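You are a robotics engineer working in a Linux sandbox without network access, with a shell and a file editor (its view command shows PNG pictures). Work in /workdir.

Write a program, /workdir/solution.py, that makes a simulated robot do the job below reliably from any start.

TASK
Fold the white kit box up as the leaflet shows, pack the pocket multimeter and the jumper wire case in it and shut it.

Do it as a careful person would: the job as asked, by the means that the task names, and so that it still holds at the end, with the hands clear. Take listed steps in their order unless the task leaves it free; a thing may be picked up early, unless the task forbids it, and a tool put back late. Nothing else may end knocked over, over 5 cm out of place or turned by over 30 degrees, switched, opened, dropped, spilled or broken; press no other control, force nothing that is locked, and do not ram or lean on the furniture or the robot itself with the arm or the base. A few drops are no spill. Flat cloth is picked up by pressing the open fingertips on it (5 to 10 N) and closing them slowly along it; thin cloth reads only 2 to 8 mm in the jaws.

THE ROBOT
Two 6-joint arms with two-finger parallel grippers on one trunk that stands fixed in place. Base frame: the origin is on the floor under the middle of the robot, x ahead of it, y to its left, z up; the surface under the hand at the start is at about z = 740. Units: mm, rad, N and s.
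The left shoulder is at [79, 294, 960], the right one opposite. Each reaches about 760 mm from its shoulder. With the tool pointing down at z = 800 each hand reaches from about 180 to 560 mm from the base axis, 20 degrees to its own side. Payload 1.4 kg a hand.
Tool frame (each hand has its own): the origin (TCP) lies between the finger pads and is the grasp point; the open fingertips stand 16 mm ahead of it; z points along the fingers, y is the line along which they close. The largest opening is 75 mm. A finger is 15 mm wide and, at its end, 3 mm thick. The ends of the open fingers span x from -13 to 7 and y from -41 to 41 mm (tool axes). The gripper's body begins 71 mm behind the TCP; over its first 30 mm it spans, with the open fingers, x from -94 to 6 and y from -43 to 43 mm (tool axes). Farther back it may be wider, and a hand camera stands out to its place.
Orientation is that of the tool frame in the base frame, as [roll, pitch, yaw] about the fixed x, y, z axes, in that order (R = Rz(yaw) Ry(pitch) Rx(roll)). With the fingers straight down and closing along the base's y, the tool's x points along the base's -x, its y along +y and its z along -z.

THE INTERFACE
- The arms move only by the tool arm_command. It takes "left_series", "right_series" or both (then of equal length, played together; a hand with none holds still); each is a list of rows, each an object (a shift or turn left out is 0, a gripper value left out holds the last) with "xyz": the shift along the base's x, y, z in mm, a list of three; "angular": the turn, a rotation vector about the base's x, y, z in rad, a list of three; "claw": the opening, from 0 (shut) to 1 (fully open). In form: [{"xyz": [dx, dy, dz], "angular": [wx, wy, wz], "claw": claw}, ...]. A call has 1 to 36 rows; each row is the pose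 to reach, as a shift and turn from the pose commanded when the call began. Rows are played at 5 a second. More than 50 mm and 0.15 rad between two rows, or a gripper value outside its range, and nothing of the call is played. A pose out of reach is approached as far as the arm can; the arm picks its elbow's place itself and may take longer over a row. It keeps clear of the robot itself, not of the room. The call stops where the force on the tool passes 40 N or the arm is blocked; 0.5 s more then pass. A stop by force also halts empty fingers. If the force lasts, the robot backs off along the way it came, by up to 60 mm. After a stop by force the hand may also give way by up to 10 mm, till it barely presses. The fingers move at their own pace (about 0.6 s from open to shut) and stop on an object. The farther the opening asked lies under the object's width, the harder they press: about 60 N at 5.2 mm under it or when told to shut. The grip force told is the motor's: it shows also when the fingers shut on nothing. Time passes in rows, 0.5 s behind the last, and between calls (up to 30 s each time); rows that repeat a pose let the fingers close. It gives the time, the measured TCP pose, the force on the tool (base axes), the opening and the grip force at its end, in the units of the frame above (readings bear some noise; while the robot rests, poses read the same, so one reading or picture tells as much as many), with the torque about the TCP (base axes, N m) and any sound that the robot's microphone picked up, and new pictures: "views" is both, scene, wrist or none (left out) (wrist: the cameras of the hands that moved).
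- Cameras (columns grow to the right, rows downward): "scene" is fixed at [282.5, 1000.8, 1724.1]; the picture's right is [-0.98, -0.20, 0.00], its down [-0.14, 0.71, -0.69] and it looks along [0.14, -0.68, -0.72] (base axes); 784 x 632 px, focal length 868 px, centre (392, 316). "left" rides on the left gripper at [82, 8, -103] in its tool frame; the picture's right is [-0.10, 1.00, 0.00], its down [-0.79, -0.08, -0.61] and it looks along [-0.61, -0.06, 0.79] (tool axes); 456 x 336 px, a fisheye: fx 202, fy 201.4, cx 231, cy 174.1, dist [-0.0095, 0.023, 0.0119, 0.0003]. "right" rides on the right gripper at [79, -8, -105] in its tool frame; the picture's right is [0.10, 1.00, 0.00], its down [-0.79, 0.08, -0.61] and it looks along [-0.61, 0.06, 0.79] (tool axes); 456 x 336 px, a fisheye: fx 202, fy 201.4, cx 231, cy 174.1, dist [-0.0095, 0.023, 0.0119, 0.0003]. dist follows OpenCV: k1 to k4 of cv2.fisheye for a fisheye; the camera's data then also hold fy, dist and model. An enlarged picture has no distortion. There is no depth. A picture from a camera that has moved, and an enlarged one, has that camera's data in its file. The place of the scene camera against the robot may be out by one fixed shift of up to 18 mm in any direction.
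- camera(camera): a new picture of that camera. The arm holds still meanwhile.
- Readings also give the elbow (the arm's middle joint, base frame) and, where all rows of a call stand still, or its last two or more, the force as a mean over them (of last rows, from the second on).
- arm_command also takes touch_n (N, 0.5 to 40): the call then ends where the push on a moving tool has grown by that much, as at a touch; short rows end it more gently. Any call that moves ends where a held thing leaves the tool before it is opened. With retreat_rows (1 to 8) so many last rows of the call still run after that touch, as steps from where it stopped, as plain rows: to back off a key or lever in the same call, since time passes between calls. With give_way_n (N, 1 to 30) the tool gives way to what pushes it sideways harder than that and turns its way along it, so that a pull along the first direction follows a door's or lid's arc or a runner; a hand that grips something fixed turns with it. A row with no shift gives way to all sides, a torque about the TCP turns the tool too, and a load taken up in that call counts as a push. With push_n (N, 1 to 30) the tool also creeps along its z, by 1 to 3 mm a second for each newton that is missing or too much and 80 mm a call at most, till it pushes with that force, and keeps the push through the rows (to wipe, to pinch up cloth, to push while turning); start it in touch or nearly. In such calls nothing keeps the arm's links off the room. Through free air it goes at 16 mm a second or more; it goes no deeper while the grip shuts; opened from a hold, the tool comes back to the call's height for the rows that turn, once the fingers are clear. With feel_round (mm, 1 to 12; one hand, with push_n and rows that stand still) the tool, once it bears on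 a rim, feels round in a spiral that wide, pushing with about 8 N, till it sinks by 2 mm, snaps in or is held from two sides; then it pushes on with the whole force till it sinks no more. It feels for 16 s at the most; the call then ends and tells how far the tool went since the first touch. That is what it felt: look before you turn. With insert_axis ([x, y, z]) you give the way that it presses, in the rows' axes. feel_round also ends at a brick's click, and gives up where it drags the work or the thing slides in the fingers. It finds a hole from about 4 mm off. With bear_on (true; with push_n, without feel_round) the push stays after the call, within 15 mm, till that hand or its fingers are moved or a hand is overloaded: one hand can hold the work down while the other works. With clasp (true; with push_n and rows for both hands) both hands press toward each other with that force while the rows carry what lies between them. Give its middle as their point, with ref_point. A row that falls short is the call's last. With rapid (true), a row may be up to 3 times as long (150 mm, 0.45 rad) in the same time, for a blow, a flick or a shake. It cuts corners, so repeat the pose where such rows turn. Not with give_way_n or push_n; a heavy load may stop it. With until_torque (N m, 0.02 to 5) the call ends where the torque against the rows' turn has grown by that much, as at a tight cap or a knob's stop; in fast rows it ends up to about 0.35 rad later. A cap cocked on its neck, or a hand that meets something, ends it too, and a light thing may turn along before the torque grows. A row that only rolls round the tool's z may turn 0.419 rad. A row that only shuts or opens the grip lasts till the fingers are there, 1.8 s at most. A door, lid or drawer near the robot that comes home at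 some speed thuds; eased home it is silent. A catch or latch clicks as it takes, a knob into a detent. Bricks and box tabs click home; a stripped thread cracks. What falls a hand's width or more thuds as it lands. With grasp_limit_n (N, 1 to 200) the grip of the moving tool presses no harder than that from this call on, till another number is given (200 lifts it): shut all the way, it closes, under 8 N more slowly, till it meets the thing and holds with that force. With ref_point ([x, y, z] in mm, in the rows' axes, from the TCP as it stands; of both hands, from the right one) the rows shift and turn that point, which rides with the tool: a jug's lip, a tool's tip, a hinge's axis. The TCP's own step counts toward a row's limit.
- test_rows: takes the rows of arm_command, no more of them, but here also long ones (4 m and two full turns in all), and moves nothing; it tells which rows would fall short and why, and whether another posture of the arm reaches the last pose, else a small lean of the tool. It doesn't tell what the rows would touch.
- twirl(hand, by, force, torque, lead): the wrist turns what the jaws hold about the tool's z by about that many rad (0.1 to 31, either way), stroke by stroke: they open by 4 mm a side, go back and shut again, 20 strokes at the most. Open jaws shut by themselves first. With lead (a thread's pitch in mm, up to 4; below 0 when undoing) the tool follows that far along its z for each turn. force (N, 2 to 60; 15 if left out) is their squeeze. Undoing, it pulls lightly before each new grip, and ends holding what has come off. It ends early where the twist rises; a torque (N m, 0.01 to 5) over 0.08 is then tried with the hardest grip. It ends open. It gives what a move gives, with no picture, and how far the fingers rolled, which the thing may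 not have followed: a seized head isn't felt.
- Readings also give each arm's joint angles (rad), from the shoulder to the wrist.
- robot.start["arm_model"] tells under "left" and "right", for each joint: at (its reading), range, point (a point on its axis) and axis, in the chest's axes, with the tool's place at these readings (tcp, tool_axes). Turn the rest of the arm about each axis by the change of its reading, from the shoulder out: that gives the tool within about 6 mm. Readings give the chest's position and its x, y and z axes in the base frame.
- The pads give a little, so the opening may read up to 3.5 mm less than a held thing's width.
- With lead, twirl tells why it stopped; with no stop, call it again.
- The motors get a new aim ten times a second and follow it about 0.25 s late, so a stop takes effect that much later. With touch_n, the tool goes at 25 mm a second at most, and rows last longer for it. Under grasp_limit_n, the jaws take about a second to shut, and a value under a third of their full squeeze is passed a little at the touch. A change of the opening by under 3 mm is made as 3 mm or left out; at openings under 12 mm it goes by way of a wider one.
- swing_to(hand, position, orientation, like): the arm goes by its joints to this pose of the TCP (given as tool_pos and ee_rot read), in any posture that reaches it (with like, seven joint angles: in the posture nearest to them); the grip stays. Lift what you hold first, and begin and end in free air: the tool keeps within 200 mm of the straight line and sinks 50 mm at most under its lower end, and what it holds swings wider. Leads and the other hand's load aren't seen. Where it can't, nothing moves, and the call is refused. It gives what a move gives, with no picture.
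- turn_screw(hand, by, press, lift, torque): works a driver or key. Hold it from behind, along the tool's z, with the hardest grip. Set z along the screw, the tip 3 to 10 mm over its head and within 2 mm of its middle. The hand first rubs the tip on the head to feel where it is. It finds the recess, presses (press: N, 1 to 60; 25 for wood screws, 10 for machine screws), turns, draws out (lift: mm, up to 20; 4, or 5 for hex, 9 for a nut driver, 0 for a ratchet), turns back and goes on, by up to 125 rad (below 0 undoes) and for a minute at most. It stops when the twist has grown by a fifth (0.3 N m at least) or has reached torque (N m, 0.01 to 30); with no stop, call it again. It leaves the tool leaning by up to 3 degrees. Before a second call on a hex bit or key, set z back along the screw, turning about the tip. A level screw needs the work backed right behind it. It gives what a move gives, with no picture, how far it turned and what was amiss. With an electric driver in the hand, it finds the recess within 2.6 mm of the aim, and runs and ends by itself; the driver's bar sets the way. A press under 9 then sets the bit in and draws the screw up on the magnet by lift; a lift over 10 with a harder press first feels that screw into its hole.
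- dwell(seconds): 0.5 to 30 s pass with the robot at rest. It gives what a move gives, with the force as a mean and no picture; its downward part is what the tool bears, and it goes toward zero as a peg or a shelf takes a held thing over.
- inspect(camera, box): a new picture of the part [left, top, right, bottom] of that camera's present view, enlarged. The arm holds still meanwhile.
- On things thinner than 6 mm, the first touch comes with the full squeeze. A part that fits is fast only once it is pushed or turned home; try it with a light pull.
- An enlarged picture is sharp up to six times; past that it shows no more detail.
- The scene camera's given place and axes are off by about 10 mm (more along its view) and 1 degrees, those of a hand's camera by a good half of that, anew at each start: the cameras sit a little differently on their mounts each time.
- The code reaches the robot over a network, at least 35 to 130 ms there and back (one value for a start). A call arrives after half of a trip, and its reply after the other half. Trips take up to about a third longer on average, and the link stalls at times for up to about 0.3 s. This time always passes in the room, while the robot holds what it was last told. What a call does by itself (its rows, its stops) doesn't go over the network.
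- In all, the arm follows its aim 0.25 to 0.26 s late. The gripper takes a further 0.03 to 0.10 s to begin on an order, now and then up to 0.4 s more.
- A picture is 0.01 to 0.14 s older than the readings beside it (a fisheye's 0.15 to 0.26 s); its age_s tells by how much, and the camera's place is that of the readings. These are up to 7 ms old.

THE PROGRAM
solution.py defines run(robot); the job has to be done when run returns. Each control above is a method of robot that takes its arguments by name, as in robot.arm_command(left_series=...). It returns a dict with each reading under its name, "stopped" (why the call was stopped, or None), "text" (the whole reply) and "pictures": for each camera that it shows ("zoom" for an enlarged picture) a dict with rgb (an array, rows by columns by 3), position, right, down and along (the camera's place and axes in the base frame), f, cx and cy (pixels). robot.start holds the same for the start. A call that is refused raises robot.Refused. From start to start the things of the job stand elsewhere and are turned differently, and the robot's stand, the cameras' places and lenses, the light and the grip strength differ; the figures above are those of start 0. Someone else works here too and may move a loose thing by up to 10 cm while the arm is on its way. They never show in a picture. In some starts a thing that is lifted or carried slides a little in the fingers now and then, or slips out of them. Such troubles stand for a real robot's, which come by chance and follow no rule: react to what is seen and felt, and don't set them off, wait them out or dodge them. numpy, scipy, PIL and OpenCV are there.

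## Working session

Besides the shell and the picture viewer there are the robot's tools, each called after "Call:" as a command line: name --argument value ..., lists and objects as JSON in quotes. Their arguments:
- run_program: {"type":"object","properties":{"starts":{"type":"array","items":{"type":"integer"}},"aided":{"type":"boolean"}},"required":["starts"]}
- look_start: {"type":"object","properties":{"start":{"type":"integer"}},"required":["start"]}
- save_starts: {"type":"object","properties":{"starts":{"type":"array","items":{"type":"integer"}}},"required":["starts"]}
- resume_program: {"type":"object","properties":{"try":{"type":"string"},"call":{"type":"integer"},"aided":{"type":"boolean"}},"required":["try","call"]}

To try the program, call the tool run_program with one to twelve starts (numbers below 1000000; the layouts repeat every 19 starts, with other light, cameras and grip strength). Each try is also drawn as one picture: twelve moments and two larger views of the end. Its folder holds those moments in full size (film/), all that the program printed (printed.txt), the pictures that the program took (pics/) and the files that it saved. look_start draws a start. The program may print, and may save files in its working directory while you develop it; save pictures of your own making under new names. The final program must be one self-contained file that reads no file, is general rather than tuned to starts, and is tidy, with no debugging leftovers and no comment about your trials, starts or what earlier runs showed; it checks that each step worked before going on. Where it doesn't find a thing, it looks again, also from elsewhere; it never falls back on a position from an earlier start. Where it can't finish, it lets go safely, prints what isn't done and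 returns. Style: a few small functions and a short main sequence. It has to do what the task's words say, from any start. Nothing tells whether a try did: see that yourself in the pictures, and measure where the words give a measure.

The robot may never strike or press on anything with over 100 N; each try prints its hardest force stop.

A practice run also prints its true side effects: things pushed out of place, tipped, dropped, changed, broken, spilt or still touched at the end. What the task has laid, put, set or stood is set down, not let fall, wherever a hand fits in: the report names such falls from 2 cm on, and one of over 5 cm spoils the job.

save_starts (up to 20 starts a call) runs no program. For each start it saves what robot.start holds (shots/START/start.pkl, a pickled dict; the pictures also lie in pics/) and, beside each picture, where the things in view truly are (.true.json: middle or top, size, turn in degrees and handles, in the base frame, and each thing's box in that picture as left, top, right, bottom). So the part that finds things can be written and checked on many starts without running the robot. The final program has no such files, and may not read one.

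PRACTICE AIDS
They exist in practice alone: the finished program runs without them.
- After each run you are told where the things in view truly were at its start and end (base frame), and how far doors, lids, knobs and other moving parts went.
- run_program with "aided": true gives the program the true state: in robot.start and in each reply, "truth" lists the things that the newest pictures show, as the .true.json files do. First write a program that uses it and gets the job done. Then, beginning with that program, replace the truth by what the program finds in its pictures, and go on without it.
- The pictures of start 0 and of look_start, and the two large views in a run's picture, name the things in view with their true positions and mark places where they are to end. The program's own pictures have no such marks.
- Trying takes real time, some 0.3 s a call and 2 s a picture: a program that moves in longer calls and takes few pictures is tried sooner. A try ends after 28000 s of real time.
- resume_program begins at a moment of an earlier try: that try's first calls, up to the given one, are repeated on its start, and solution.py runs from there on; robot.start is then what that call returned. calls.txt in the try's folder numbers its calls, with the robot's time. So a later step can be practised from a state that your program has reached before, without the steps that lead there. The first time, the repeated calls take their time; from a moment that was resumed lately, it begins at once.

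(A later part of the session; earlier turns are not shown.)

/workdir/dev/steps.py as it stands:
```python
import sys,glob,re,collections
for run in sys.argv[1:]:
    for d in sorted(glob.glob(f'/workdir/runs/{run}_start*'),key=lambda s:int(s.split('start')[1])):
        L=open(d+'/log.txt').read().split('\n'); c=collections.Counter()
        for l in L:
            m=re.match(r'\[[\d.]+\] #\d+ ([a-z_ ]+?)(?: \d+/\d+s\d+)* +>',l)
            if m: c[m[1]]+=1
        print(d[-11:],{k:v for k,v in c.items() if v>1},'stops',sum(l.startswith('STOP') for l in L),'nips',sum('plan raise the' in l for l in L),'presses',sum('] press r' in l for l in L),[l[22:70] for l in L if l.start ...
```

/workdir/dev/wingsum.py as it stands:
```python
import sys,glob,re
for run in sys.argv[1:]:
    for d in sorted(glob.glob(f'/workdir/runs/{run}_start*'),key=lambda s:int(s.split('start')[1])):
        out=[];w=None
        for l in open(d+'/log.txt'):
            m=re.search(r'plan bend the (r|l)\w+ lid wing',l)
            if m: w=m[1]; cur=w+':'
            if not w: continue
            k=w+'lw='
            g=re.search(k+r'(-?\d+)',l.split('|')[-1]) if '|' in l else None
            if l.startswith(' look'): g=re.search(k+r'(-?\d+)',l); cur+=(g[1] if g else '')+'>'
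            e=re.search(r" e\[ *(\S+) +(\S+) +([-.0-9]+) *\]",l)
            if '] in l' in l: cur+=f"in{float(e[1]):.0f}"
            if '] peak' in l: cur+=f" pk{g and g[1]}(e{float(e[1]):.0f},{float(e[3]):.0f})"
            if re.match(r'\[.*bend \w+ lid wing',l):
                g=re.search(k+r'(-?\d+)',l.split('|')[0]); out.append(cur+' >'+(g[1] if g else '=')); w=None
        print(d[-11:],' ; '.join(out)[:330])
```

Call:
run_program --starts '[46,47,49,50,51,53,56,38,40,41,52,54]' --aided true

```text
start 46: the program ran to its end; ended at 1462 s after 738 calls; force stops 0; side effects: none; picture: runs/095_start46/film.png
truly, at the start (base frame, mm): white kit box middle [370.0, 169.0, 741.0], turned -31.0 degrees; pocket multimeter middle [262.0, -174.0, 751.0], turned -84.0 degrees; white kit box inside top [370.0, 170.0, 743.0], turned -31.0 degrees; jumper wire case middle [541.0, -139.0, 749.0], turned 62.0 degrees; white kit box front wall middle [315.0, 79.0, 741.0], turned to -0.0 degrees (shut 90.0, open 0.0); white kit box left side middle [267.0, 231.0, 741.0], turned to 0.0 degrees (shut 90.0, open 0.0); white kit box left front ear middle [211.0, 139.0, 741.0], turned to -0.0 degrees (shut 90.0, open 0.0); white kit box wall top middle [301.0, 56.0, 741.0], turned to -0.0 degrees (shut 90.0, open 0.0); white kit box inner wall middle [288.0, 33.0, 741.0], turned to 0.0 degrees (shut 90.0, open 0.0); white kit box back wall middle [424.0, 259.0, 741.0], turned to -0.0 degrees (shut 90.0, open 0.0); white kit box left back ear middle [321.0, 320.0, 741.0], turned to 0.0 degrees (shut 90.0, open 0.0); white kit box right side middle [472.0, 107.0, 741.0], turned to 0.0 degrees (shut 90.0, open 0.0); white kit box right front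 ear middle [417.0, 15.0, 741.0], turned to -0.0 degrees (shut 90.0, open 0.0); white kit box right back ear middle [526.0, 196.0, 741.0], turned to 0.0 degrees (shut 90.0, open 0.0); white kit box lid middle [476.0, 345.0, 741.0], turned to 0.0 degrees (shut 90.0, open 0.0); white kit box left lid wing middle [383.0, 404.0, 741.0], turned to 0.0 degrees (shut 90.0, open 0.0)
truly, at the end (base frame, mm): white kit box back wall middle [376.0, 133.0, 765.0], turned to 87.5 degrees (shut 90.0, open 0.0)
truly, parts that move: white kit box front wall turns from 90 (shut) to 0 (open) degrees: -0 at the start, -0.3 to 90.6 on the way, 89.6 at the end; white kit box left side turns from 90 (shut) to 0 (open) degrees: 0 at the start, 0 to 149.6 on the way, 89.6 at the end; white kit box left front ear turns from 90 (shut) to 0 (open) degrees: -0 at the start, -32.4 to 149.1 on the way, 89.6 at the end; white kit box wall top turns from 90 (shut) to 0 (open) degrees: -0 at the start, -0.7 to 80.3 on the way, 77.2 at the end; white kit box inner wall turns from 90 (shut) to 0 (open) degrees: 0 at the start, 0 to 139.4 on the way, 101.7 at the end; white kit box back wall turns from 90 (shut) to 0 (open) degrees: -0 at the start, -0.7 to 90.5 on the way, 87.5 at the end; white kit box left back ear turns from 90 (shut) to 0 (open) degrees: 0 at the start, -32.9 to 148.8 on the way, 89.4 at the end; white kit box right side turns from 90 (shut) to 0 (open) degrees: 0 at the start, 0 to 153 on the way, 90.5 at the end
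The box is folded up, packed and shut.

start 47: the program ran to its end; ended at 1469 s after 715 calls; force stops 0; side effects: none; picture: runs/095_start47/film.png
truly, at the start (base frame, mm): white kit box middle [429.0, -24.0, 741.0], turned -28.0 degrees; pocket multimeter middle [461.0, -344.0, 751.0], turned -59.0 degrees; white kit box inside top [430.0, -22.0, 743.0], turned -28.0 degrees; jumper wire case middle [648.0, -174.0, 749.0], turned 82.0 degrees; white kit box left side middle [323.0, 33.0, 741.0], turned to 0.0 degrees (shut 90.0, open 0.0); white kit box left back ear middle [372.0, 125.0, 741.0], turned to 0.0 degrees (shut 90.0, open 0.0); white kit box left front ear middle [272.0, -62.0, 741.0], turned to -0.0 degrees (shut 90.0, open 0.0); white kit box back wall middle [478.0, 69.0, 741.0], turned to -0.0 degrees (shut 90.0, open 0.0); white kit box front wall middle [379.0, -117.0, 741.0], turned to -0.0 degrees (shut 90.0, open 0.0); white kit box left lid wing middle [429.0, 212.0, 741.0], turned to 0.0 degrees (shut 90.0, open 0.0); white kit box wall top middle [367.0, -141.0, 741.0], turned to -0.0 degrees (shut 90.0, open 0.0); white kit box inner wall middle [354.0, -164.0, 741.0], turned to 0.0 degrees (shut 90.0, open 0.0); white kit box lid middle [525.0, 157.0, 741.0], turned to 0.0 degrees (shut 90.0, open 0.0); white kit box right side middle [535.0, -80.0, 741.0], turned to 0.0 degrees (shut 90.0, open 0.0); white kit box right back ear middle [584.0, 12.0, 741.0], turned to 0.0 degrees (shut 90.0, open 0.0); white kit box right front ear middle [484.0, -175.0, 741.0], turned to -0.0 degrees (shut 90.0, open 0.0)
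truly, at the end (base frame, mm): white kit box back wall middle [380.0, 126.0, 765.0], turned to 87.4 degrees (shut 90.0, open 0.0)
truly, parts that move: white kit box left side turns from 90 (shut) to 0 (open) degrees: 0 at the start, 0 to 150.4 on the way, 89.7 at the end; white kit box left back ear turns from 90 (shut) to 0 (open) degrees: 0 at the start, -35.9 to 149.5 on the way, 89.4 at the end; white kit box left front ear turns from 90 (shut) to 0 (open) degrees: -0 at the start, -35.3 to 149 on the way, 89.6 at the end; white kit box back wall turns from 90 (shut) to 0 (open) degrees: -0 at the start, -0.8 to 90.5 on the way, 87.4 at the end; white kit box front wall turns from 90 (shut) to 0 (open) degrees: -0 at the start, -1.6 to 90.7 on the way, 89.5 at the end; white kit box left lid wing turns from 90 (shut) to 0 (open) degrees: 0 at the start, 0 to 172 on the way, 102.4 at the end; white kit box wall top turns from 90 (shut) to 0 (open) degrees: -0 at the start, -0 to 81.9 on the way, 78.6 at the end; white kit box inner wall turns from 90 (shut) to 0 (open) degrees: 0 at the start, 0 to 136.1 on the way, 100.4 at the end
Trying again, as the card does not lie flat in the jaws.
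The box is folded up, packed and shut.

start 49: the program ran to its end; ended at 1430 s after 721 calls; force stops 1, the hardest at 40 N; side effects: none; picture: runs/095_start49/film.png
truly, at the start (base frame, mm): white kit box middle [464.0, 100.0, 741.0], turned 12.0 degrees; pocket multimeter middle [320.0, -214.0, 751.0], turned 155.0 degrees; white kit box inside top [464.0, 102.0, 743.0], turned 12.0 degrees; jumper wire case middle [519.0, -261.0, 749.0], turned -142.0 degrees; white kit box lid flap middle [403.0, 394.0, 741.0], turned to 0.0 degrees (shut 90.0, open 0.0); white kit box left lid wing middle [314.0, 282.0, 741.0], turned to 0.0 degrees (shut 90.0, open 0.0); white kit box lid middle [423.0, 301.0, 741.0], turned to 0.0 degrees (shut 90.0, open 0.0); white kit box left back ear middle [326.0, 178.0, 741.0], turned to 0.0 degrees (shut 90.0, open 0.0); white kit box right lid wing middle [530.0, 326.0, 741.0], turned to 0.0 degrees (shut 90.0, open 0.0); white kit box back wall middle [443.0, 203.0, 741.0], turned to -0.0 degrees (shut 90.0, open 0.0); white kit box right back ear middle [561.0, 227.0, 741.0], turned to 0.0 degrees (shut 90.0, open 0.0)
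truly, at the end (base frame, mm): white kit box middle [382.0, 46.0, 741.0], turned -2.0 degrees; white kit box inside top [382.0, 48.0, 743.0], turned -2.0 degrees; white kit box back wall middle [385.0, 129.0, 765.0], turned to 87.4 degrees (shut 90.0, open 0.0)
truly, parts that move: white kit box lid flap turns from 90 (shut) to 0 (open) degrees: 0 at the start, 0 to 127 on the way, 86.1 at the end; white kit box left lid wing turns from 90 (shut) to 0 (open) degrees: 0 at the start, 0 to 172 on the way, 102.6 at the end; white kit box lid turns from 90 (shut) to 0 (open) degrees: 0 at the start, -1.8 to 94.4 on the way, 93.6 at the end; white kit box left back ear turns from 90 (shut) to 0 (open) degrees: 0 at the start, -31.8 to 149.4 on the way, 89.4 at the end; white kit box right lid wing turns from 90 (shut) to 0 (open) degrees: 0 at the start, 0 to 172 on the way, 97.9 at the end; white kit box back wall turns from 90 (shut) to 0 (open) degrees: -0 at the start, -0.4 to 90.5 on the way, 87.4 at the end; white kit box right back ear turns from 90 (shut) to 0 (open) degrees: 0 at the start, -75.8 to 149.7 on the way, 89.5 at the end; white kit box left side turns from 90 (shut) to 0 (open) degrees: 0 at the start, 0 to 149.3 on the way, 89.6 at the end
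The box is folded up, packed and shut.

start 50: the program ran to its end; ended at 1327 s after 686 calls; force stops 0; side effects: none; picture: runs/095_start50/film.png
truly, at the start (base frame, mm): white kit box middle [396.0, 5.0, 741.0], turned -17.0 degrees; pocket multimeter middle [362.0, -304.0, 751.0], turned 4.0 degrees; white kit box inside top [396.0, 7.0, 743.0], turned -17.0 degrees; jumper wire case middle [537.0, -260.0, 749.0], turned -156.0 degrees; white kit box left side middle [281.0, 40.0, 741.0], turned to 0.0 degrees (shut 90.0, open 0.0); white kit box left front ear middle [250.0, -63.0, 741.0], turned to -0.0 degrees (shut 90.0, open 0.0); white kit box left back ear middle [312.0, 140.0, 741.0], turned to 0.0 degrees (shut 90.0, open 0.0); white kit box front wall middle [365.0, -96.0, 741.0], turned to -0.0 degrees (shut 90.0, open 0.0); white kit box back wall middle [427.0, 106.0, 741.0], turned to -0.0 degrees (shut 90.0, open 0.0); white kit box wall top middle [357.0, -121.0, 741.0], turned to -0.0 degrees (shut 90.0, open 0.0); white kit box inner wall middle [349.0, -147.0, 741.0], turned to 0.0 degrees (shut 90.0, open 0.0); white kit box left lid wing middle [352.0, 236.0, 741.0], turned to 0.0 degrees (shut 90.0, open 0.0); white kit box lid middle [456.0, 201.0, 741.0], turned to 0.0 degrees (shut 90.0, open 0.0); white kit box right side middle [511.0, -30.0, 741.0], turned to 0.0 degrees (shut 90.0, open 0.0); white kit box right front ear middle [479.0, -133.0, 741.0], turned to -0.0 degrees (shut 90.0, open 0.0); white kit box right back ear middle [541.0, 70.0, 741.0], turned to 0.0 degrees (shut 90.0, open 0.0)
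truly, at the end (base frame, mm): 
truly, parts that move: white kit box left side turns from 90 (shut) to 0 (open) degrees: 0 at the start, 0 to 151.2 on the way, 90.6 at the end; white kit box left front ear turns from 90 (shut) to 0 (open) degrees: -0 at the start, -45.1 to 149 on the way, 89.6 at the end; white kit box left back ear turns from 90 (shut) to 0 (open) degrees: 0 at the start, -45.1 to 149 on the way, 89.4 at the end; white kit box front wall turns from 90 (shut) to 0 (open) degrees: -0 at the start, -1.4 to 90.6 on the way, 89.5 at the end; white kit box back wall turns from 90 (shut) to 0 (open) degrees: -0 at the start, -0.2 to 90.5 on the way, 87.4 at the end; white kit box wall top turns from 90 (shut) to 0 (open) degrees: -0 at the start, -0.5 to 81.6 on the way, 78.3 at the end; white kit box inner wall turns from 90 (shut) to 0 (open) degrees: 0 at the start, 0 to 134.8 on the way, 100.7 at the end; white kit box left lid wing turns from 90 (shut) to 0 (open) degrees: 0 at the start, 0 to 172 on the way, 102.5 at the end
Trying again, as the jaws missed the jumper wire case.
The box is folded up, packed and shut.

start 51: the program ran to its end; ended at 1451 s after 701 calls; force stops 0; side effects: none; picture: runs/095_start51/film.png
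truly, at the start (base frame, mm): white kit box middle [428.0, 15.0, 741.0], turned -30.0 degrees; pocket multimeter middle [447.0, -311.0, 751.0], turned 134.0 degrees; white kit box inside top [429.0, 17.0, 743.0], turned -30.0 degrees; jumper wire case middle [578.0, -216.0, 749.0], turned 90.0 degrees; white kit box inner wall middle [349.0, -122.0, 741.0], turned to 0.0 degrees (shut 90.0, open 0.0); white kit box wall top middle [362.0, -99.0, 741.0], turned to -0.0 degrees (shut 90.0, open 0.0); white kit box right front ear middle [479.0, -138.0, 741.0], turned to -0.0 degrees (shut 90.0, open 0.0); white kit box front wall middle [375.0, -76.0, 741.0], turned to -0.0 degrees (shut 90.0, open 0.0); white kit box left lid wing middle [436.0, 251.0, 741.0], turned to 0.0 degrees (shut 90.0, open 0.0); white kit box left front ear middle [270.0, -18.0, 741.0], turned to -0.0 degrees (shut 90.0, open 0.0); white kit box right side middle [532.0, -44.0, 741.0], turned to 0.0 degrees (shut 90.0, open 0.0); white kit box lid flap middle [577.0, 276.0, 741.0], turned to 0.0 degrees (shut 90.0, open 0.0); white kit box left back ear middle [376.0, 166.0, 741.0], turned to 0.0 degrees (shut 90.0, open 0.0); white kit box left side middle [324.0, 75.0, 741.0], turned to 0.0 degrees (shut 90.0, open 0.0); white kit box lid middle [530.0, 193.0, 741.0], turned to 0.0 degrees (shut 90.0, open 0.0); white kit box right back ear middle [584.0, 46.0, 741.0], turned to 0.0 degrees (shut 90.0, open 0.0)
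truly, at the end (base frame, mm): white kit box back wall middle [384.0, 122.0, 765.0], turned to 87.4 degrees (shut 90.0, open 0.0)
truly, parts that move: white kit box inner wall turns from 90 (shut) to 0 (open) degrees: 0 at the start, 0 to 134.9 on the way, 101.4 at the end; white kit box wall top turns from 90 (shut) to 0 (open) degrees: -0 at the start, -1.6 to 80.7 on the way, 77.5 at the end; white kit box right front ear turns from 90 (shut) to 0 (open) degrees: -0 at the start, -29.9 to 148.9 on the way, 89.6 at the end; white kit box front wall turns from 90 (shut) to 0 (open) degrees: -0 at the start, -0.3 to 90.6 on the way, 89.5 at the end; white kit box left lid wing turns from 90 (shut) to 0 (open) degrees: 0 at the start, 0 to 172 on the way, 102.7 at the end; white kit box left front ear turns from 90 (shut) to 0 (open) degrees: -0 at the start, -33.9 to 149.6 on the way, 89.6 at the end; white kit box right side turns from 90 (shut) to 0 (open) degrees: 0 at the start, 0 to 148.9 on the way, 89.6 at the end; white kit box lid flap turns from 90 (shut) to 0 (open) degrees: 0 at the start, 0 to 127.4 on the way, 85.9 at the end
The box is folded up, packed and shut.

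start 53: the program ran to its end; ended at 1303 s after 659 calls; force stops 1, the hardest at 40 N; side effects: none; picture: runs/095_start53/film.png
truly, at the start (base frame, mm): white kit box middle [408.0, 105.0, 741.0], turned 5.0 degrees; pocket multimeter middle [339.0, -268.0, 751.0], turned -165.0 degrees; white kit box inside top [408.0, 107.0, 743.0], turned 5.0 degrees; jumper wire case middle [467.0, -211.0, 749.0], turned 131.0 degrees; white kit box lid flap middle [383.0, 405.0, 741.0], turned to 0.0 degrees (shut 90.0, open 0.0); white kit box lid middle [391.0, 310.0, 741.0], turned to 0.0 degrees (shut 90.0, open 0.0); white kit box left lid wing middle [281.0, 304.0, 741.0], turned to 0.0 degrees (shut 90.0, open 0.0); white kit box right lid wing middle [501.0, 322.0, 741.0], turned to 0.0 degrees (shut 90.0, open 0.0); white kit box back wall middle [399.0, 210.0, 741.0], turned to -0.0 degrees (shut 90.0, open 0.0); white kit box left back ear middle [280.0, 200.0, 741.0], turned to 0.0 degrees (shut 90.0, open 0.0); white kit box right back ear middle [519.0, 220.0, 741.0], turned to 0.0 degrees (shut 90.0, open 0.0)
truly, at the end (base frame, mm): white kit box middle [389.0, 46.0, 741.0], turned -1.0 degrees; white kit box left back ear middle [320.0, 126.0, 765.0], turned to 89.4 degrees (shut 90.0, open 0.0); white kit box back wall middle [390.0, 129.0, 765.0], turned to 87.4 degrees (shut 90.0, open 0.0)
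truly, parts that move: white kit box lid flap turns from 90 (shut) to 0 (open) degrees: 0 at the start, 0 to 127.2 on the way, 86.9 at the end; white kit box lid turns from 90 (shut) to 0 (open) degrees: 0 at the start, -1.6 to 92.7 on the way, 92.7 at the end; white kit box left lid wing turns from 90 (shut) to 0 (open) degrees: 0 at the start, 0 to 172 on the way, 102.7 at the end; white kit box right lid wing turns from 90 (shut) to 0 (open) degrees: 0 at the start, 0 to 172 on the way, 102.8 at the end; white kit box back wall turns from 90 (shut) to 0 (open) degrees: -0 at the start, -0.9 to 90.6 on the way, 87.4 at the end; white kit box left back ear turns from 90 (shut) to 0 (open) degrees: 0 at the start, -33.3 to 149.5 on the way, 89.4 at the end; white kit box right back ear turns from 90 (shut) to 0 (open) degrees: 0 at the start, -75.6 to 149.1 on the way, 89.4 at the end; white kit box left side turns from 90 (shut) to 0 (open) degrees: 0 at the start, 0 to 149.6 on the way, 89.4 at the end
The box is folded up, packed and shut.

start 56: the program ran to its end; ended at 1480 s after 721 calls; force stops 0; side effects: none; picture: runs/095_start56/film.png
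truly, at the start (base frame, mm): white kit box middle [392.0, 61.0, 741.0], turned 28.0 degrees; pocket multimeter middle [352.0, -264.0, 751.0], turned -126.0 degrees; white kit box inside top [391.0, 62.0, 743.0], turned 28.0 degrees; jumper wire case middle [526.0, -334.0, 749.0], turned 82.0 degrees; white kit box lid flap middle [250.0, 326.0, 741.0], turned to 0.0 degrees (shut 90.0, open 0.0); white kit box right lid wing middle [391.0, 296.0, 741.0], turned to 0.0 degrees (shut 90.0, open 0.0); white kit box lid middle [295.0, 242.0, 741.0], turned to -0.0 degrees (shut 90.0, open 0.0); white kit box left lid wing middle [197.0, 193.0, 741.0], turned to 0.0 degrees (shut 90.0, open 0.0); white kit box right back ear middle [448.0, 209.0, 741.0], turned to 0.0 degrees (shut 90.0, open 0.0); white kit box back wall middle [342.0, 154.0, 741.0], turned to -0.0 degrees (shut 90.0, open 0.0); white kit box left back ear middle [237.0, 97.0, 741.0], turned to 0.0 degrees (shut 90.0, open 0.0); white kit box right side middle [498.0, 117.0, 741.0], turned to 0.0 degrees (shut 90.0, open 0.0); white kit box left side middle [285.0, 4.0, 741.0], turned to 0.0 degrees (shut 90.0, open 0.0)
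truly, at the end (base frame, mm): white kit box middle [385.0, 48.0, 741.0], turned -3.0 degrees; white kit box back wall middle [390.0, 130.0, 765.0], turned to 87.4 degrees (shut 90.0, open 0.0)
truly, parts that move: white kit box lid flap turns from 90 (shut) to 0 (open) degrees: 0 at the start, 0 to 127.4 on the way, 86.3 at the end; white kit box right lid wing turns from 90 (shut) to 0 (open) degrees: 0 at the start, 0 to 172 on the way, 102.4 at the end; white kit box lid turns from 90 (shut) to 0 (open) degrees: -0 at the start, -2 to 94.7 on the way, 93.4 at the end; white kit box left lid wing turns from 90 (shut) to 0 (open) degrees: 0 at the start, 0 to 172 on the way, 102.6 at the end; white kit box right back ear turns from 90 (shut) to 0 (open) degrees: 0 at the start, -31 to 148.8 on the way, 89.4 at the end; white kit box back wall turns from 90 (shut) to 0 (open) degrees: -0 at the start, -0.3 to 90.5 on the way, 87.4 at the end; white kit box left back ear turns from 90 (shut) to 0 (open) degrees: 0 at the start, -73.8 to 149.3 on the way, 89.5 at the end; white kit box right side turns from 90 (shut) to 0 (open) degrees: 0 at the start, 0 to 147.5 on the way, 89.6 at the end
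The box is folded up, packed and shut.

start 38: the program ran to its end; ended at 1383 s after 706 calls; force stops 0; side effects: none; picture: runs/095_start38/film.png
truly, at the start (base frame, mm): white kit box middle [355.0, 145.0, 741.0], turned 22.0 degrees; pocket multimeter middle [308.0, -149.0, 751.0], turned 38.0 degrees; white kit box inside top [354.0, 147.0, 743.0], turned 22.0 degrees; jumper wire case middle [461.0, -93.0, 749.0], turned -78.0 degrees; white kit box back wall middle [315.0, 243.0, 741.0], turned to -0.0 degrees (shut 90.0, open 0.0); white kit box left back ear middle [204.0, 197.0, 741.0], turned to 0.0 degrees (shut 90.0, open 0.0); white kit box left side middle [244.0, 100.0, 741.0], turned to 0.0 degrees (shut 90.0, open 0.0); white kit box lid middle [277.0, 335.0, 741.0], turned to -0.0 degrees (shut 90.0, open 0.0); white kit box left lid wing middle [174.0, 296.0, 741.0], turned to 0.0 degrees (shut 90.0, open 0.0); white kit box front wall middle [395.0, 48.0, 741.0], turned to -0.0 degrees (shut 90.0, open 0.0); white kit box left front ear middle [284.0, 0.0, 741.0], turned to -0.0 degrees (shut 90.0, open 0.0); white kit box right back ear middle [426.0, 288.0, 741.0], turned to 0.0 degrees (shut 90.0, open 0.0); white kit box right side middle [466.0, 191.0, 741.0], turned to 0.0 degrees (shut 90.0, open 0.0); white kit box wall top middle [405.0, 23.0, 741.0], turned to -0.0 degrees (shut 90.0, open 0.0); white kit box inner wall middle [415.0, -1.0, 741.0], turned to 0.0 degrees (shut 90.0, open 0.0); white kit box right lid wing middle [377.0, 380.0, 741.0], turned to 0.0 degrees (shut 90.0, open 0.0)
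truly, at the end (base frame, mm): white kit box back wall middle [388.0, 134.0, 765.0], turned to 87.4 degrees (shut 90.0, open 0.0)
truly, parts that move: white kit box back wall turns from 90 (shut) to 0 (open) degrees: -0 at the start, -0.7 to 90.5 on the way, 87.4 at the end; white kit box left back ear turns from 90 (shut) to 0 (open) degrees: 0 at the start, -19.5 to 149.2 on the way, 89.4 at the end; white kit box left side turns from 90 (shut) to 0 (open) degrees: 0 at the start, 0 to 144.7 on the way, 89.6 at the end; white kit box lid turns from 90 (shut) to 0 (open) degrees: -0 at the start, -1.5 to 94.2 on the way, 93.1 at the end; white kit box left lid wing turns from 90 (shut) to 0 (open) degrees: 0 at the start, 0 to 172 on the way, 102.5 at the end; white kit box front wall turns from 90 (shut) to 0 (open) degrees: -0 at the start, -0.3 to 90.6 on the way, 89.5 at the end; white kit box left front ear turns from 90 (shut) to 0 (open) degrees: -0 at the start, -19.1 to 148.4 on the way, 89.6 at the end; white kit box right back ear turns from 90 (shut) to 0 (open) degrees: 0 at the start, -34.8 to 149.5 on the way, 89.4 at the end
The box is folded up, packed and shut.

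start 40: the program ran to its end; ended at 1414 s after 735 calls; force stops 1, the hardest at 40 N; side effects: none; picture: runs/095_start40/film.png
truly, at the start (base frame, mm): white kit box middle [298.0, 143.0, 741.0], turned 2.0 degrees; pocket multimeter middle [252.0, -182.0, 751.0], turned -140.0 degrees; white kit box inside top [298.0, 145.0, 743.0], turned 2.0 degrees; jumper wire case middle [410.0, -170.0, 749.0], turned -52.0 degrees; white kit box front wall middle [302.0, 38.0, 741.0], turned to -0.0 degrees (shut 90.0, open 0.0); white kit box back wall middle [294.0, 248.0, 741.0], turned to -0.0 degrees (shut 90.0, open 0.0); white kit box right side middle [418.0, 148.0, 741.0], turned to 0.0 degrees (shut 90.0, open 0.0); white kit box left side middle [178.0, 138.0, 741.0], turned to 0.0 degrees (shut 90.0, open 0.0); white kit box wall top middle [303.0, 11.0, 741.0], turned to -0.0 degrees (shut 90.0, open 0.0); white kit box inner wall middle [304.0, -15.0, 741.0], turned to 0.0 degrees (shut 90.0, open 0.0); white kit box right front ear middle [422.0, 41.0, 741.0], turned to -0.0 degrees (shut 90.0, open 0.0); white kit box left front ear middle [182.0, 31.0, 741.0], turned to -0.0 degrees (shut 90.0, open 0.0); white kit box right back ear middle [414.0, 253.0, 741.0], turned to 0.0 degrees (shut 90.0, open 0.0); white kit box left back ear middle [174.0, 243.0, 741.0], turned to 0.0 degrees (shut 90.0, open 0.0); white kit box lid middle [290.0, 348.0, 741.0], turned to 0.0 degrees (shut 90.0, open 0.0); white kit box right lid wing middle [400.0, 356.0, 741.0], turned to 0.0 degrees (shut 90.0, open 0.0)
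truly, at the end (base frame, mm): white kit box back wall middle [383.0, 127.0, 765.0], turned to 87.6 degrees (shut 90.0, open 0.0)
truly, parts that move: white kit box front wall turns from 90 (shut) to 0 (open) degrees: -0 at the start, -1 to 90.6 on the way, 89.5 at the end; white kit box back wall turns from 90 (shut) to 0 (open) degrees: -0 at the start, -0.7 to 90.5 on the way, 87.6 at the end; white kit box right side turns from 90 (shut) to 0 (open) degrees: 0 at the start, 0 to 149.7 on the way, 89.6 at the end; white kit box left side turns from 90 (shut) to 0 (open) degrees: 0 at the start, 0 to 148.9 on the way, 89.6 at the end; white kit box wall top turns from 90 (shut) to 0 (open) degrees: -0 at the start, -0.2 to 80.3 on the way, 77.5 at the end; white kit box inner wall turns from 90 (shut) to 0 (open) degrees: 0 at the start, 0 to 133.8 on the way, 101.5 at the end; white kit box right front ear turns from 90 (shut) to 0 (open) degrees: -0 at the start, -33 to 148.8 on the way, 89.6 at the end; white kit box left front ear turns from 90 (shut) to 0 (open) degrees: -0 at the start, -30 to 149.5 on the way, 89.6 at the end
The box is folded up, packed and shut.

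start 41: the program ran to its end; ended at 1920 s after 1074 calls; force stops 1, the hardest at 40 N; side effects: none; picture: runs/095_start41/film.png
truly, at the start (base frame, mm): white kit box middle [498.0, 268.0, 741.0], turned -15.0 degrees; pocket multimeter middle [415.0, -128.0, 751.0], turned -148.0 degrees; white kit box inside top [499.0, 270.0, 743.0], turned -15.0 degrees; jumper wire case middle [549.0, -12.0, 749.0], turned 157.0 degrees; white kit box left front ear middle [355.0, 195.0, 741.0], turned to -0.0 degrees (shut 90.0, open 0.0); white kit box left side middle [382.0, 299.0, 741.0], turned to 0.0 degrees (shut 90.0, open 0.0); white kit box left back ear middle [409.0, 400.0, 741.0], turned to 0.0 degrees (shut 90.0, open 0.0); white kit box front wall middle [471.0, 166.0, 741.0], turned to -0.0 degrees (shut 90.0, open 0.0); white kit box wall top middle [465.0, 140.0, 741.0], turned to -0.0 degrees (shut 90.0, open 0.0); white kit box inner wall middle [458.0, 115.0, 741.0], turned to 0.0 degrees (shut 90.0, open 0.0); white kit box back wall middle [525.0, 370.0, 741.0], turned to -0.0 degrees (shut 90.0, open 0.0); white kit box left lid wing middle [445.0, 498.0, 741.0], turned to 0.0 degrees (shut 90.0, open 0.0); white kit box right front ear middle [587.0, 134.0, 741.0], turned to -0.0 degrees (shut 90.0, open 0.0); white kit box right side middle [614.0, 238.0, 741.0], turned to 0.0 degrees (shut 90.0, open 0.0); white kit box lid middle [550.0, 467.0, 741.0], turned to 0.0 degrees (shut 90.0, open 0.0); white kit box right back ear middle [641.0, 339.0, 741.0], turned to 0.0 degrees (shut 90.0, open 0.0)
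truly, at the end (base frame, mm): white kit box back wall middle [380.0, 126.0, 765.0], turned to 87.4 degrees (shut 90.0, open 0.0)
truly, parts that move: white kit box left front ear turns from 90 (shut) to 0 (open) degrees: -0 at the start, -69.8 to 149.4 on the way, 89.6 at the end; white kit box left side turns from 90 (shut) to 0 (open) degrees: 0 at the start, 0 to 158.4 on the way, 91.4 at the end; white kit box left back ear turns from 90 (shut) to 0 (open) degrees: 0 at the start, -69.7 to 148.8 on the way, 89.5 at the end; white kit box front wall turns from 90 (shut) to 0 (open) degrees: -0 at the start, -5.1 to 90.6 on the way, 89.4 at the end; white kit box wall top turns from 90 (shut) to 0 (open) degrees: -0 at the start, -1.5 to 90.7 on the way, 85.9 at the end; white kit box inner wall turns from 90 (shut) to 0 (open) degrees: 0 at the start, -0.9 to 140.5 on the way, 93.2 at the end; white kit box back wall turns from 90 (shut) to 0 (open) degrees: -0 at the start, -0.7 to 90.5 on the way, 87.4 at the end; white kit box left lid wing turns from 90 (shut) to 0 (open) degrees: 0 at the start, 0 to 172 on the way, 102.5 at the end
Trying again, as the box is not where it was.
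The box is folded up, packed and shut.

start 52: the program ran to its end; ended at 1708 s after 991 calls; force stops 1, the hardest at 40 N; side effects: none; picture: runs/095_start52/film.png
truly, at the start (base frame, mm): white kit box middle [322.0, 163.0, 741.0], turned 22.0 degrees; pocket multimeter middle [340.0, -173.0, 751.0], turned 18.0 degrees; white kit box inside top [322.0, 165.0, 743.0], turned 22.0 degrees; jumper wire case middle [517.0, -74.0, 749.0], turned -178.0 degrees; white kit box back wall middle [282.0, 261.0, 741.0], turned to -0.0 degrees (shut 90.0, open 0.0); white kit box right back ear middle [393.0, 306.0, 741.0], turned to 0.0 degrees (shut 90.0, open 0.0); white kit box right side middle [433.0, 209.0, 741.0], turned to 0.0 degrees (shut 90.0, open 0.0); white kit box lid middle [244.0, 353.0, 741.0], turned to 0.0 degrees (shut 90.0, open 0.0); white kit box right lid wing middle [344.0, 398.0, 741.0], turned to 0.0 degrees (shut 90.0, open 0.0); white kit box left back ear middle [172.0, 214.0, 741.0], turned to 0.0 degrees (shut 90.0, open 0.0); white kit box left side middle [211.0, 117.0, 741.0], turned to 0.0 degrees (shut 90.0, open 0.0); white kit box front wall middle [363.0, 66.0, 741.0], turned to -0.0 degrees (shut 90.0, open 0.0); white kit box right front ear middle [474.0, 110.0, 741.0], turned to -0.0 degrees (shut 90.0, open 0.0); leaflet middle [614.0, 230.0, 873.0], turned -97.0 degrees; white kit box left lid wing middle [141.0, 314.0, 741.0], turned to 0.0 degrees (shut 90.0, open 0.0); white kit box wall top middle [373.0, 41.0, 741.0], turned to -0.0 degrees (shut 90.0, open 0.0)
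truly, at the end (base frame, mm): white kit box inside top [369.0, 54.0, 743.0], turned -2.0 degrees; white kit box back wall middle [373.0, 134.0, 765.0], turned to 87.5 degrees (shut 90.0, open 0.0); leaflet middle [614.0, 230.0, 873.0], turned -97.0 degrees
truly, parts that move: white kit box back wall turns from 90 (shut) to 0 (open) degrees: -0 at the start, -0.8 to 90.5 on the way, 87.5 at the end; white kit box right back ear turns from 90 (shut) to 0 (open) degrees: 0 at the start, -71.9 to 147.1 on the way, 89.4 at the end; white kit box right side turns from 90 (shut) to 0 (open) degrees: 0 at the start, 0 to 158.9 on the way, 90.6 at the end; white kit box lid turns from 90 (shut) to 0 (open) degrees: 0 at the start, -1 to 94.8 on the way, 94.8 at the end; white kit box right lid wing turns from 90 (shut) to 0 (open) degrees: 0 at the start, 0 to 172 on the way, 102.3 at the end; white kit box left back ear turns from 90 (shut) to 0 (open) degrees: 0 at the start, -32.8 to 149.2 on the way, 89.5 at the end; white kit box left side turns from 90 (shut) to 0 (open) degrees: 0 at the start, 0 to 149.5 on the way, 91.1 at the end; white kit box front wall turns from 90 (shut) to 0 (open) degrees: -0 at the start, -1.9 to 90.6 on the way, 89.5 at the end
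The box is folded up, packed and shut.

start 54: the program ran to its end; ended at 1351 s after 675 calls; force stops 0; side effects: none; picture: runs/095_start54/film.png
truly, at the start (base frame, mm): white kit box middle [308.0, -52.0, 741.0], turned 7.0 degrees; pocket multimeter middle [347.0, -291.0, 751.0], turned -169.0 degrees; white kit box inside top [308.0, -50.0, 743.0], turned 7.0 degrees; jumper wire case middle [559.0, -181.0, 749.0], turned 60.0 degrees; white kit box back wall middle [295.0, 52.0, 741.0], turned to -0.0 degrees (shut 90.0, open 0.0); white kit box inner wall middle [327.0, -209.0, 741.0], turned to 0.0 degrees (shut 90.0, open 0.0); white kit box wall top middle [324.0, -183.0, 741.0], turned to -0.0 degrees (shut 90.0, open 0.0); white kit box left back ear middle [176.0, 37.0, 741.0], turned to 0.0 degrees (shut 90.0, open 0.0); white kit box lid middle [283.0, 152.0, 741.0], turned to 0.0 degrees (shut 90.0, open 0.0); white kit box front wall middle [321.0, -157.0, 741.0], turned to -0.0 degrees (shut 90.0, open 0.0); white kit box left lid wing middle [173.0, 141.0, 741.0], turned to 0.0 degrees (shut 90.0, open 0.0); white kit box left side middle [189.0, -67.0, 741.0], turned to 0.0 degrees (shut 90.0, open 0.0); white kit box right back ear middle [414.0, 66.0, 741.0], turned to 0.0 degrees (shut 90.0, open 0.0); white kit box right front ear middle [440.0, -144.0, 741.0], turned to -0.0 degrees (shut 90.0, open 0.0); white kit box right lid wing middle [392.0, 168.0, 741.0], turned to 0.0 degrees (shut 90.0, open 0.0); white kit box left front ear middle [202.0, -173.0, 741.0], turned to -0.0 degrees (shut 90.0, open 0.0)
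truly, at the end (base frame, mm): 
truly, parts that move: white kit box back wall turns from 90 (shut) to 0 (open) degrees: -0 at the start, -0.9 to 90.5 on the way, 87.5 at the end; white kit box inner wall turns from 90 (shut) to 0 (open) degrees: 0 at the start, -0.1 to 131.3 on the way, 100.7 at the end; white kit box wall top turns from 90 (shut) to 0 (open) degrees: -0 at the start, -0 to 80.8 on the way, 78.2 at the end; white kit box left back ear turns from 90 (shut) to 0 (open) degrees: 0 at the start, -31.1 to 149.2 on the way, 89.4 at the end; white kit box lid turns from 90 (shut) to 0 (open) degrees: 0 at the start, -2.2 to 94.4 on the way, 93.9 at the end; white kit box front wall turns from 90 (shut) to 0 (open) degrees: -0 at the start, -0.3 to 90.6 on the way, 89.5 at the end; white kit box left lid wing turns from 90 (shut) to 0 (open) degrees: 0 at the start, 0 to 172 on the way, 102.7 at the end; white kit box left side turns from 90 (shut) to 0 (open) degrees: 0 at the start, 0 to 149.1 on the way, 89.6 at the end
The box is folded up, packed and shut.
```

```bash
cd /workdir; python dev/steps.py 095 | cut -c1-260; python dev/wingsum.py 095; grep -h " lead" runs/095_start*/log.txt | awk '{print $2,$3,$4}' | tr '\n' ';' | cut -c1-1500; ls runs/095_start46 runs/095_start46/film | head -40
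```

```text
095_start38 {} stops 3 nips 8 presses 1 []
095_start40 {} stops 4 nips 8 presses 5 []
095_start41 {'bend left side': 2, 'carried': 5, 'lock_front front wall': 3} stops 4 nips 8 presses 22 [' the box is not where it was.']
095_start46 {'raise_front front wall': 2} stops 4 nips 9 presses 1 []
095_start47 {'carried': 2, 'raise_lid back wall': 2} stops 3 nips 9 presses 1 [' the card does not lie flat in the jaws.']
095_start49 {'carried': 2} stops 4 nips 8 presses 1 []
095_start50 {'pack jumper wire case': 2} stops 4 nips 8 presses 1 [' the jaws missed the jumper wire case.']
095_start51 {'carried': 3} stops 1 nips 8 presses 1 []
095_start52 {'carried': 3, 'lock_front front wall': 2} stops 3 nips 8 presses 22 []
095_start53 {} stops 4 nips 8 presses 1 []
095_start54 {} stops 2 nips 8 presses 1 []
095_start56 {'carried': 3} stops 4 nips 8 presses 1 []
095_start38 r:20>in-3 pk172(e-11,-7) >102 ; l:18>in4 pk172(e11,-4) >104
095_start40 r:20>in-2 pk172(e-9,-6) >102 ; l:20>in3 pk172(e10,-5) >103
095_start41 r:20>in-3 pk172(e-10,-7) >104 ; l:20>in1 pk172(e8,-5) >104
095_start46 r:19>in-3 pk172(e-11,-8) >102 ; l:20>in3 pk172(e11,-5) >104
095_start47 r:19>in-4 pk172(e-12,-9) >102 ; l:19>in2 pk172(e10,-5) >104
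095_start49 r:19>in-4 pk172(e-12,-8) >103 ; l:20>in1 pk172(e9,-5) >104
095_start50 r:19>in-5 pk172(e-12,-8) >102 ; l:16>in4 pk172(e14,-5) >105
095_start51 r:19>in-3 pk172(e-12,-9) >103 ; l:20>in1 pk172(e8,-6) >104
095_start52 r:20>in-2 pk172(e-11,-7) >102 ; l:20>in2 pk172(e10,-5) >103
095_start53 r:19>in-4 pk172(e-11,-8) >101 ; l:20>in4 pk172(e14,-6) >104
095_start54 r:20>in-3 pk172(e-10,-7) >102 ; l:21>in4 pk172(e11,-5) >104
095_start56 r:20>in-3 pk172(e-13,-8) >102 ; l:21>in2 pk172(e11,-5) >104
[-31.2 13.9 -1.4];[-22. 11.4 1.;[-28.7 -1.4 65.1];[-28.6 1.4 -63.1];[-32.8 13.9 -3.3];[-26.7 15.5 0.3];[-26.7 -0.2 64.2];[-26.9 1.1 -61.6];[-13.1 6.3 34.5];[-26.3 11.8 3.4];[-37.5 8.7 -43.7];[-28.1 -1.6 63.9];[-26. 0.5 -63.3];[-36.1 11.5 4.2];[-27.1 14.4 -4.9];[-28.9 -2. 64.4];[-28.9 1.1 -62.3];[-28.2 15.3 -40.7];[-37.3 7.2 -43.6];[-29.9 -3. 63.3];[-28.2 0.7 -62.9];[-28.2 14.3 4.3];[-36.8 9. -43.5];[-29.5 -1.9 63.6];[-26.5 1.2 -61.5];[-35.8 9.4 47.6];[-28.2 13.3 39.4];[-30.3 -2.4 63.5];[-31.3 0.4 -62.7];[-26.6 13.5 -43.6];[-37.8 6.4 -42.4];[-29.9 -3.5 64.5];[-26.2 -0.4 -63.1];[-32.2 12.4 -42.3];[-28.8 14. -39.2];[-28.6 -1.6 49.;[-27.7 1.3 -61.2];[-29.1 15.2 -1.4];[-36.9 8.6 -44.7];[-28.2 -2.5 64.6];[-31.6 0.2 -62.4];[-32. 12.5 1.7];[-27.7 15.1 -0.9];[-27.6 -1.8 64.1];[-28.7 0.8 -63.4];[-30.3 9.4 -44.1];[-30.8 13.8 41.8];[-30.3 -2.8 63.4];[-28.3 0.4 -60.4];
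runs/095_start46:
calls.txt
film
film.png
fit001.jpg
fit002.jpg
fit003.jpg
fit004.jpg
fit005.jpg
fit006.jpg
fit007.jpg
fit008.jpg
fit009.jpg
fit010.jpg
fit011.jpg
fit012.jpg
fit013.jpg
fit022.jpg
fit023.jpg
fit024.jpg
fit025.jpg
fit026.jpg
fit027.jpg
fit028.jpg
fit029.jpg
fit030.jpg
fit031.jpg
fit032.jpg
fit033.jpg
fit034.jpg
fit035.jpg
fit036.jpg
fit037.jpg
fit038.jpg
fit039.jpg
fit040.jpg
fit041.jpg
fit042.jpg
fit043.jpg
fit044.jpg
```

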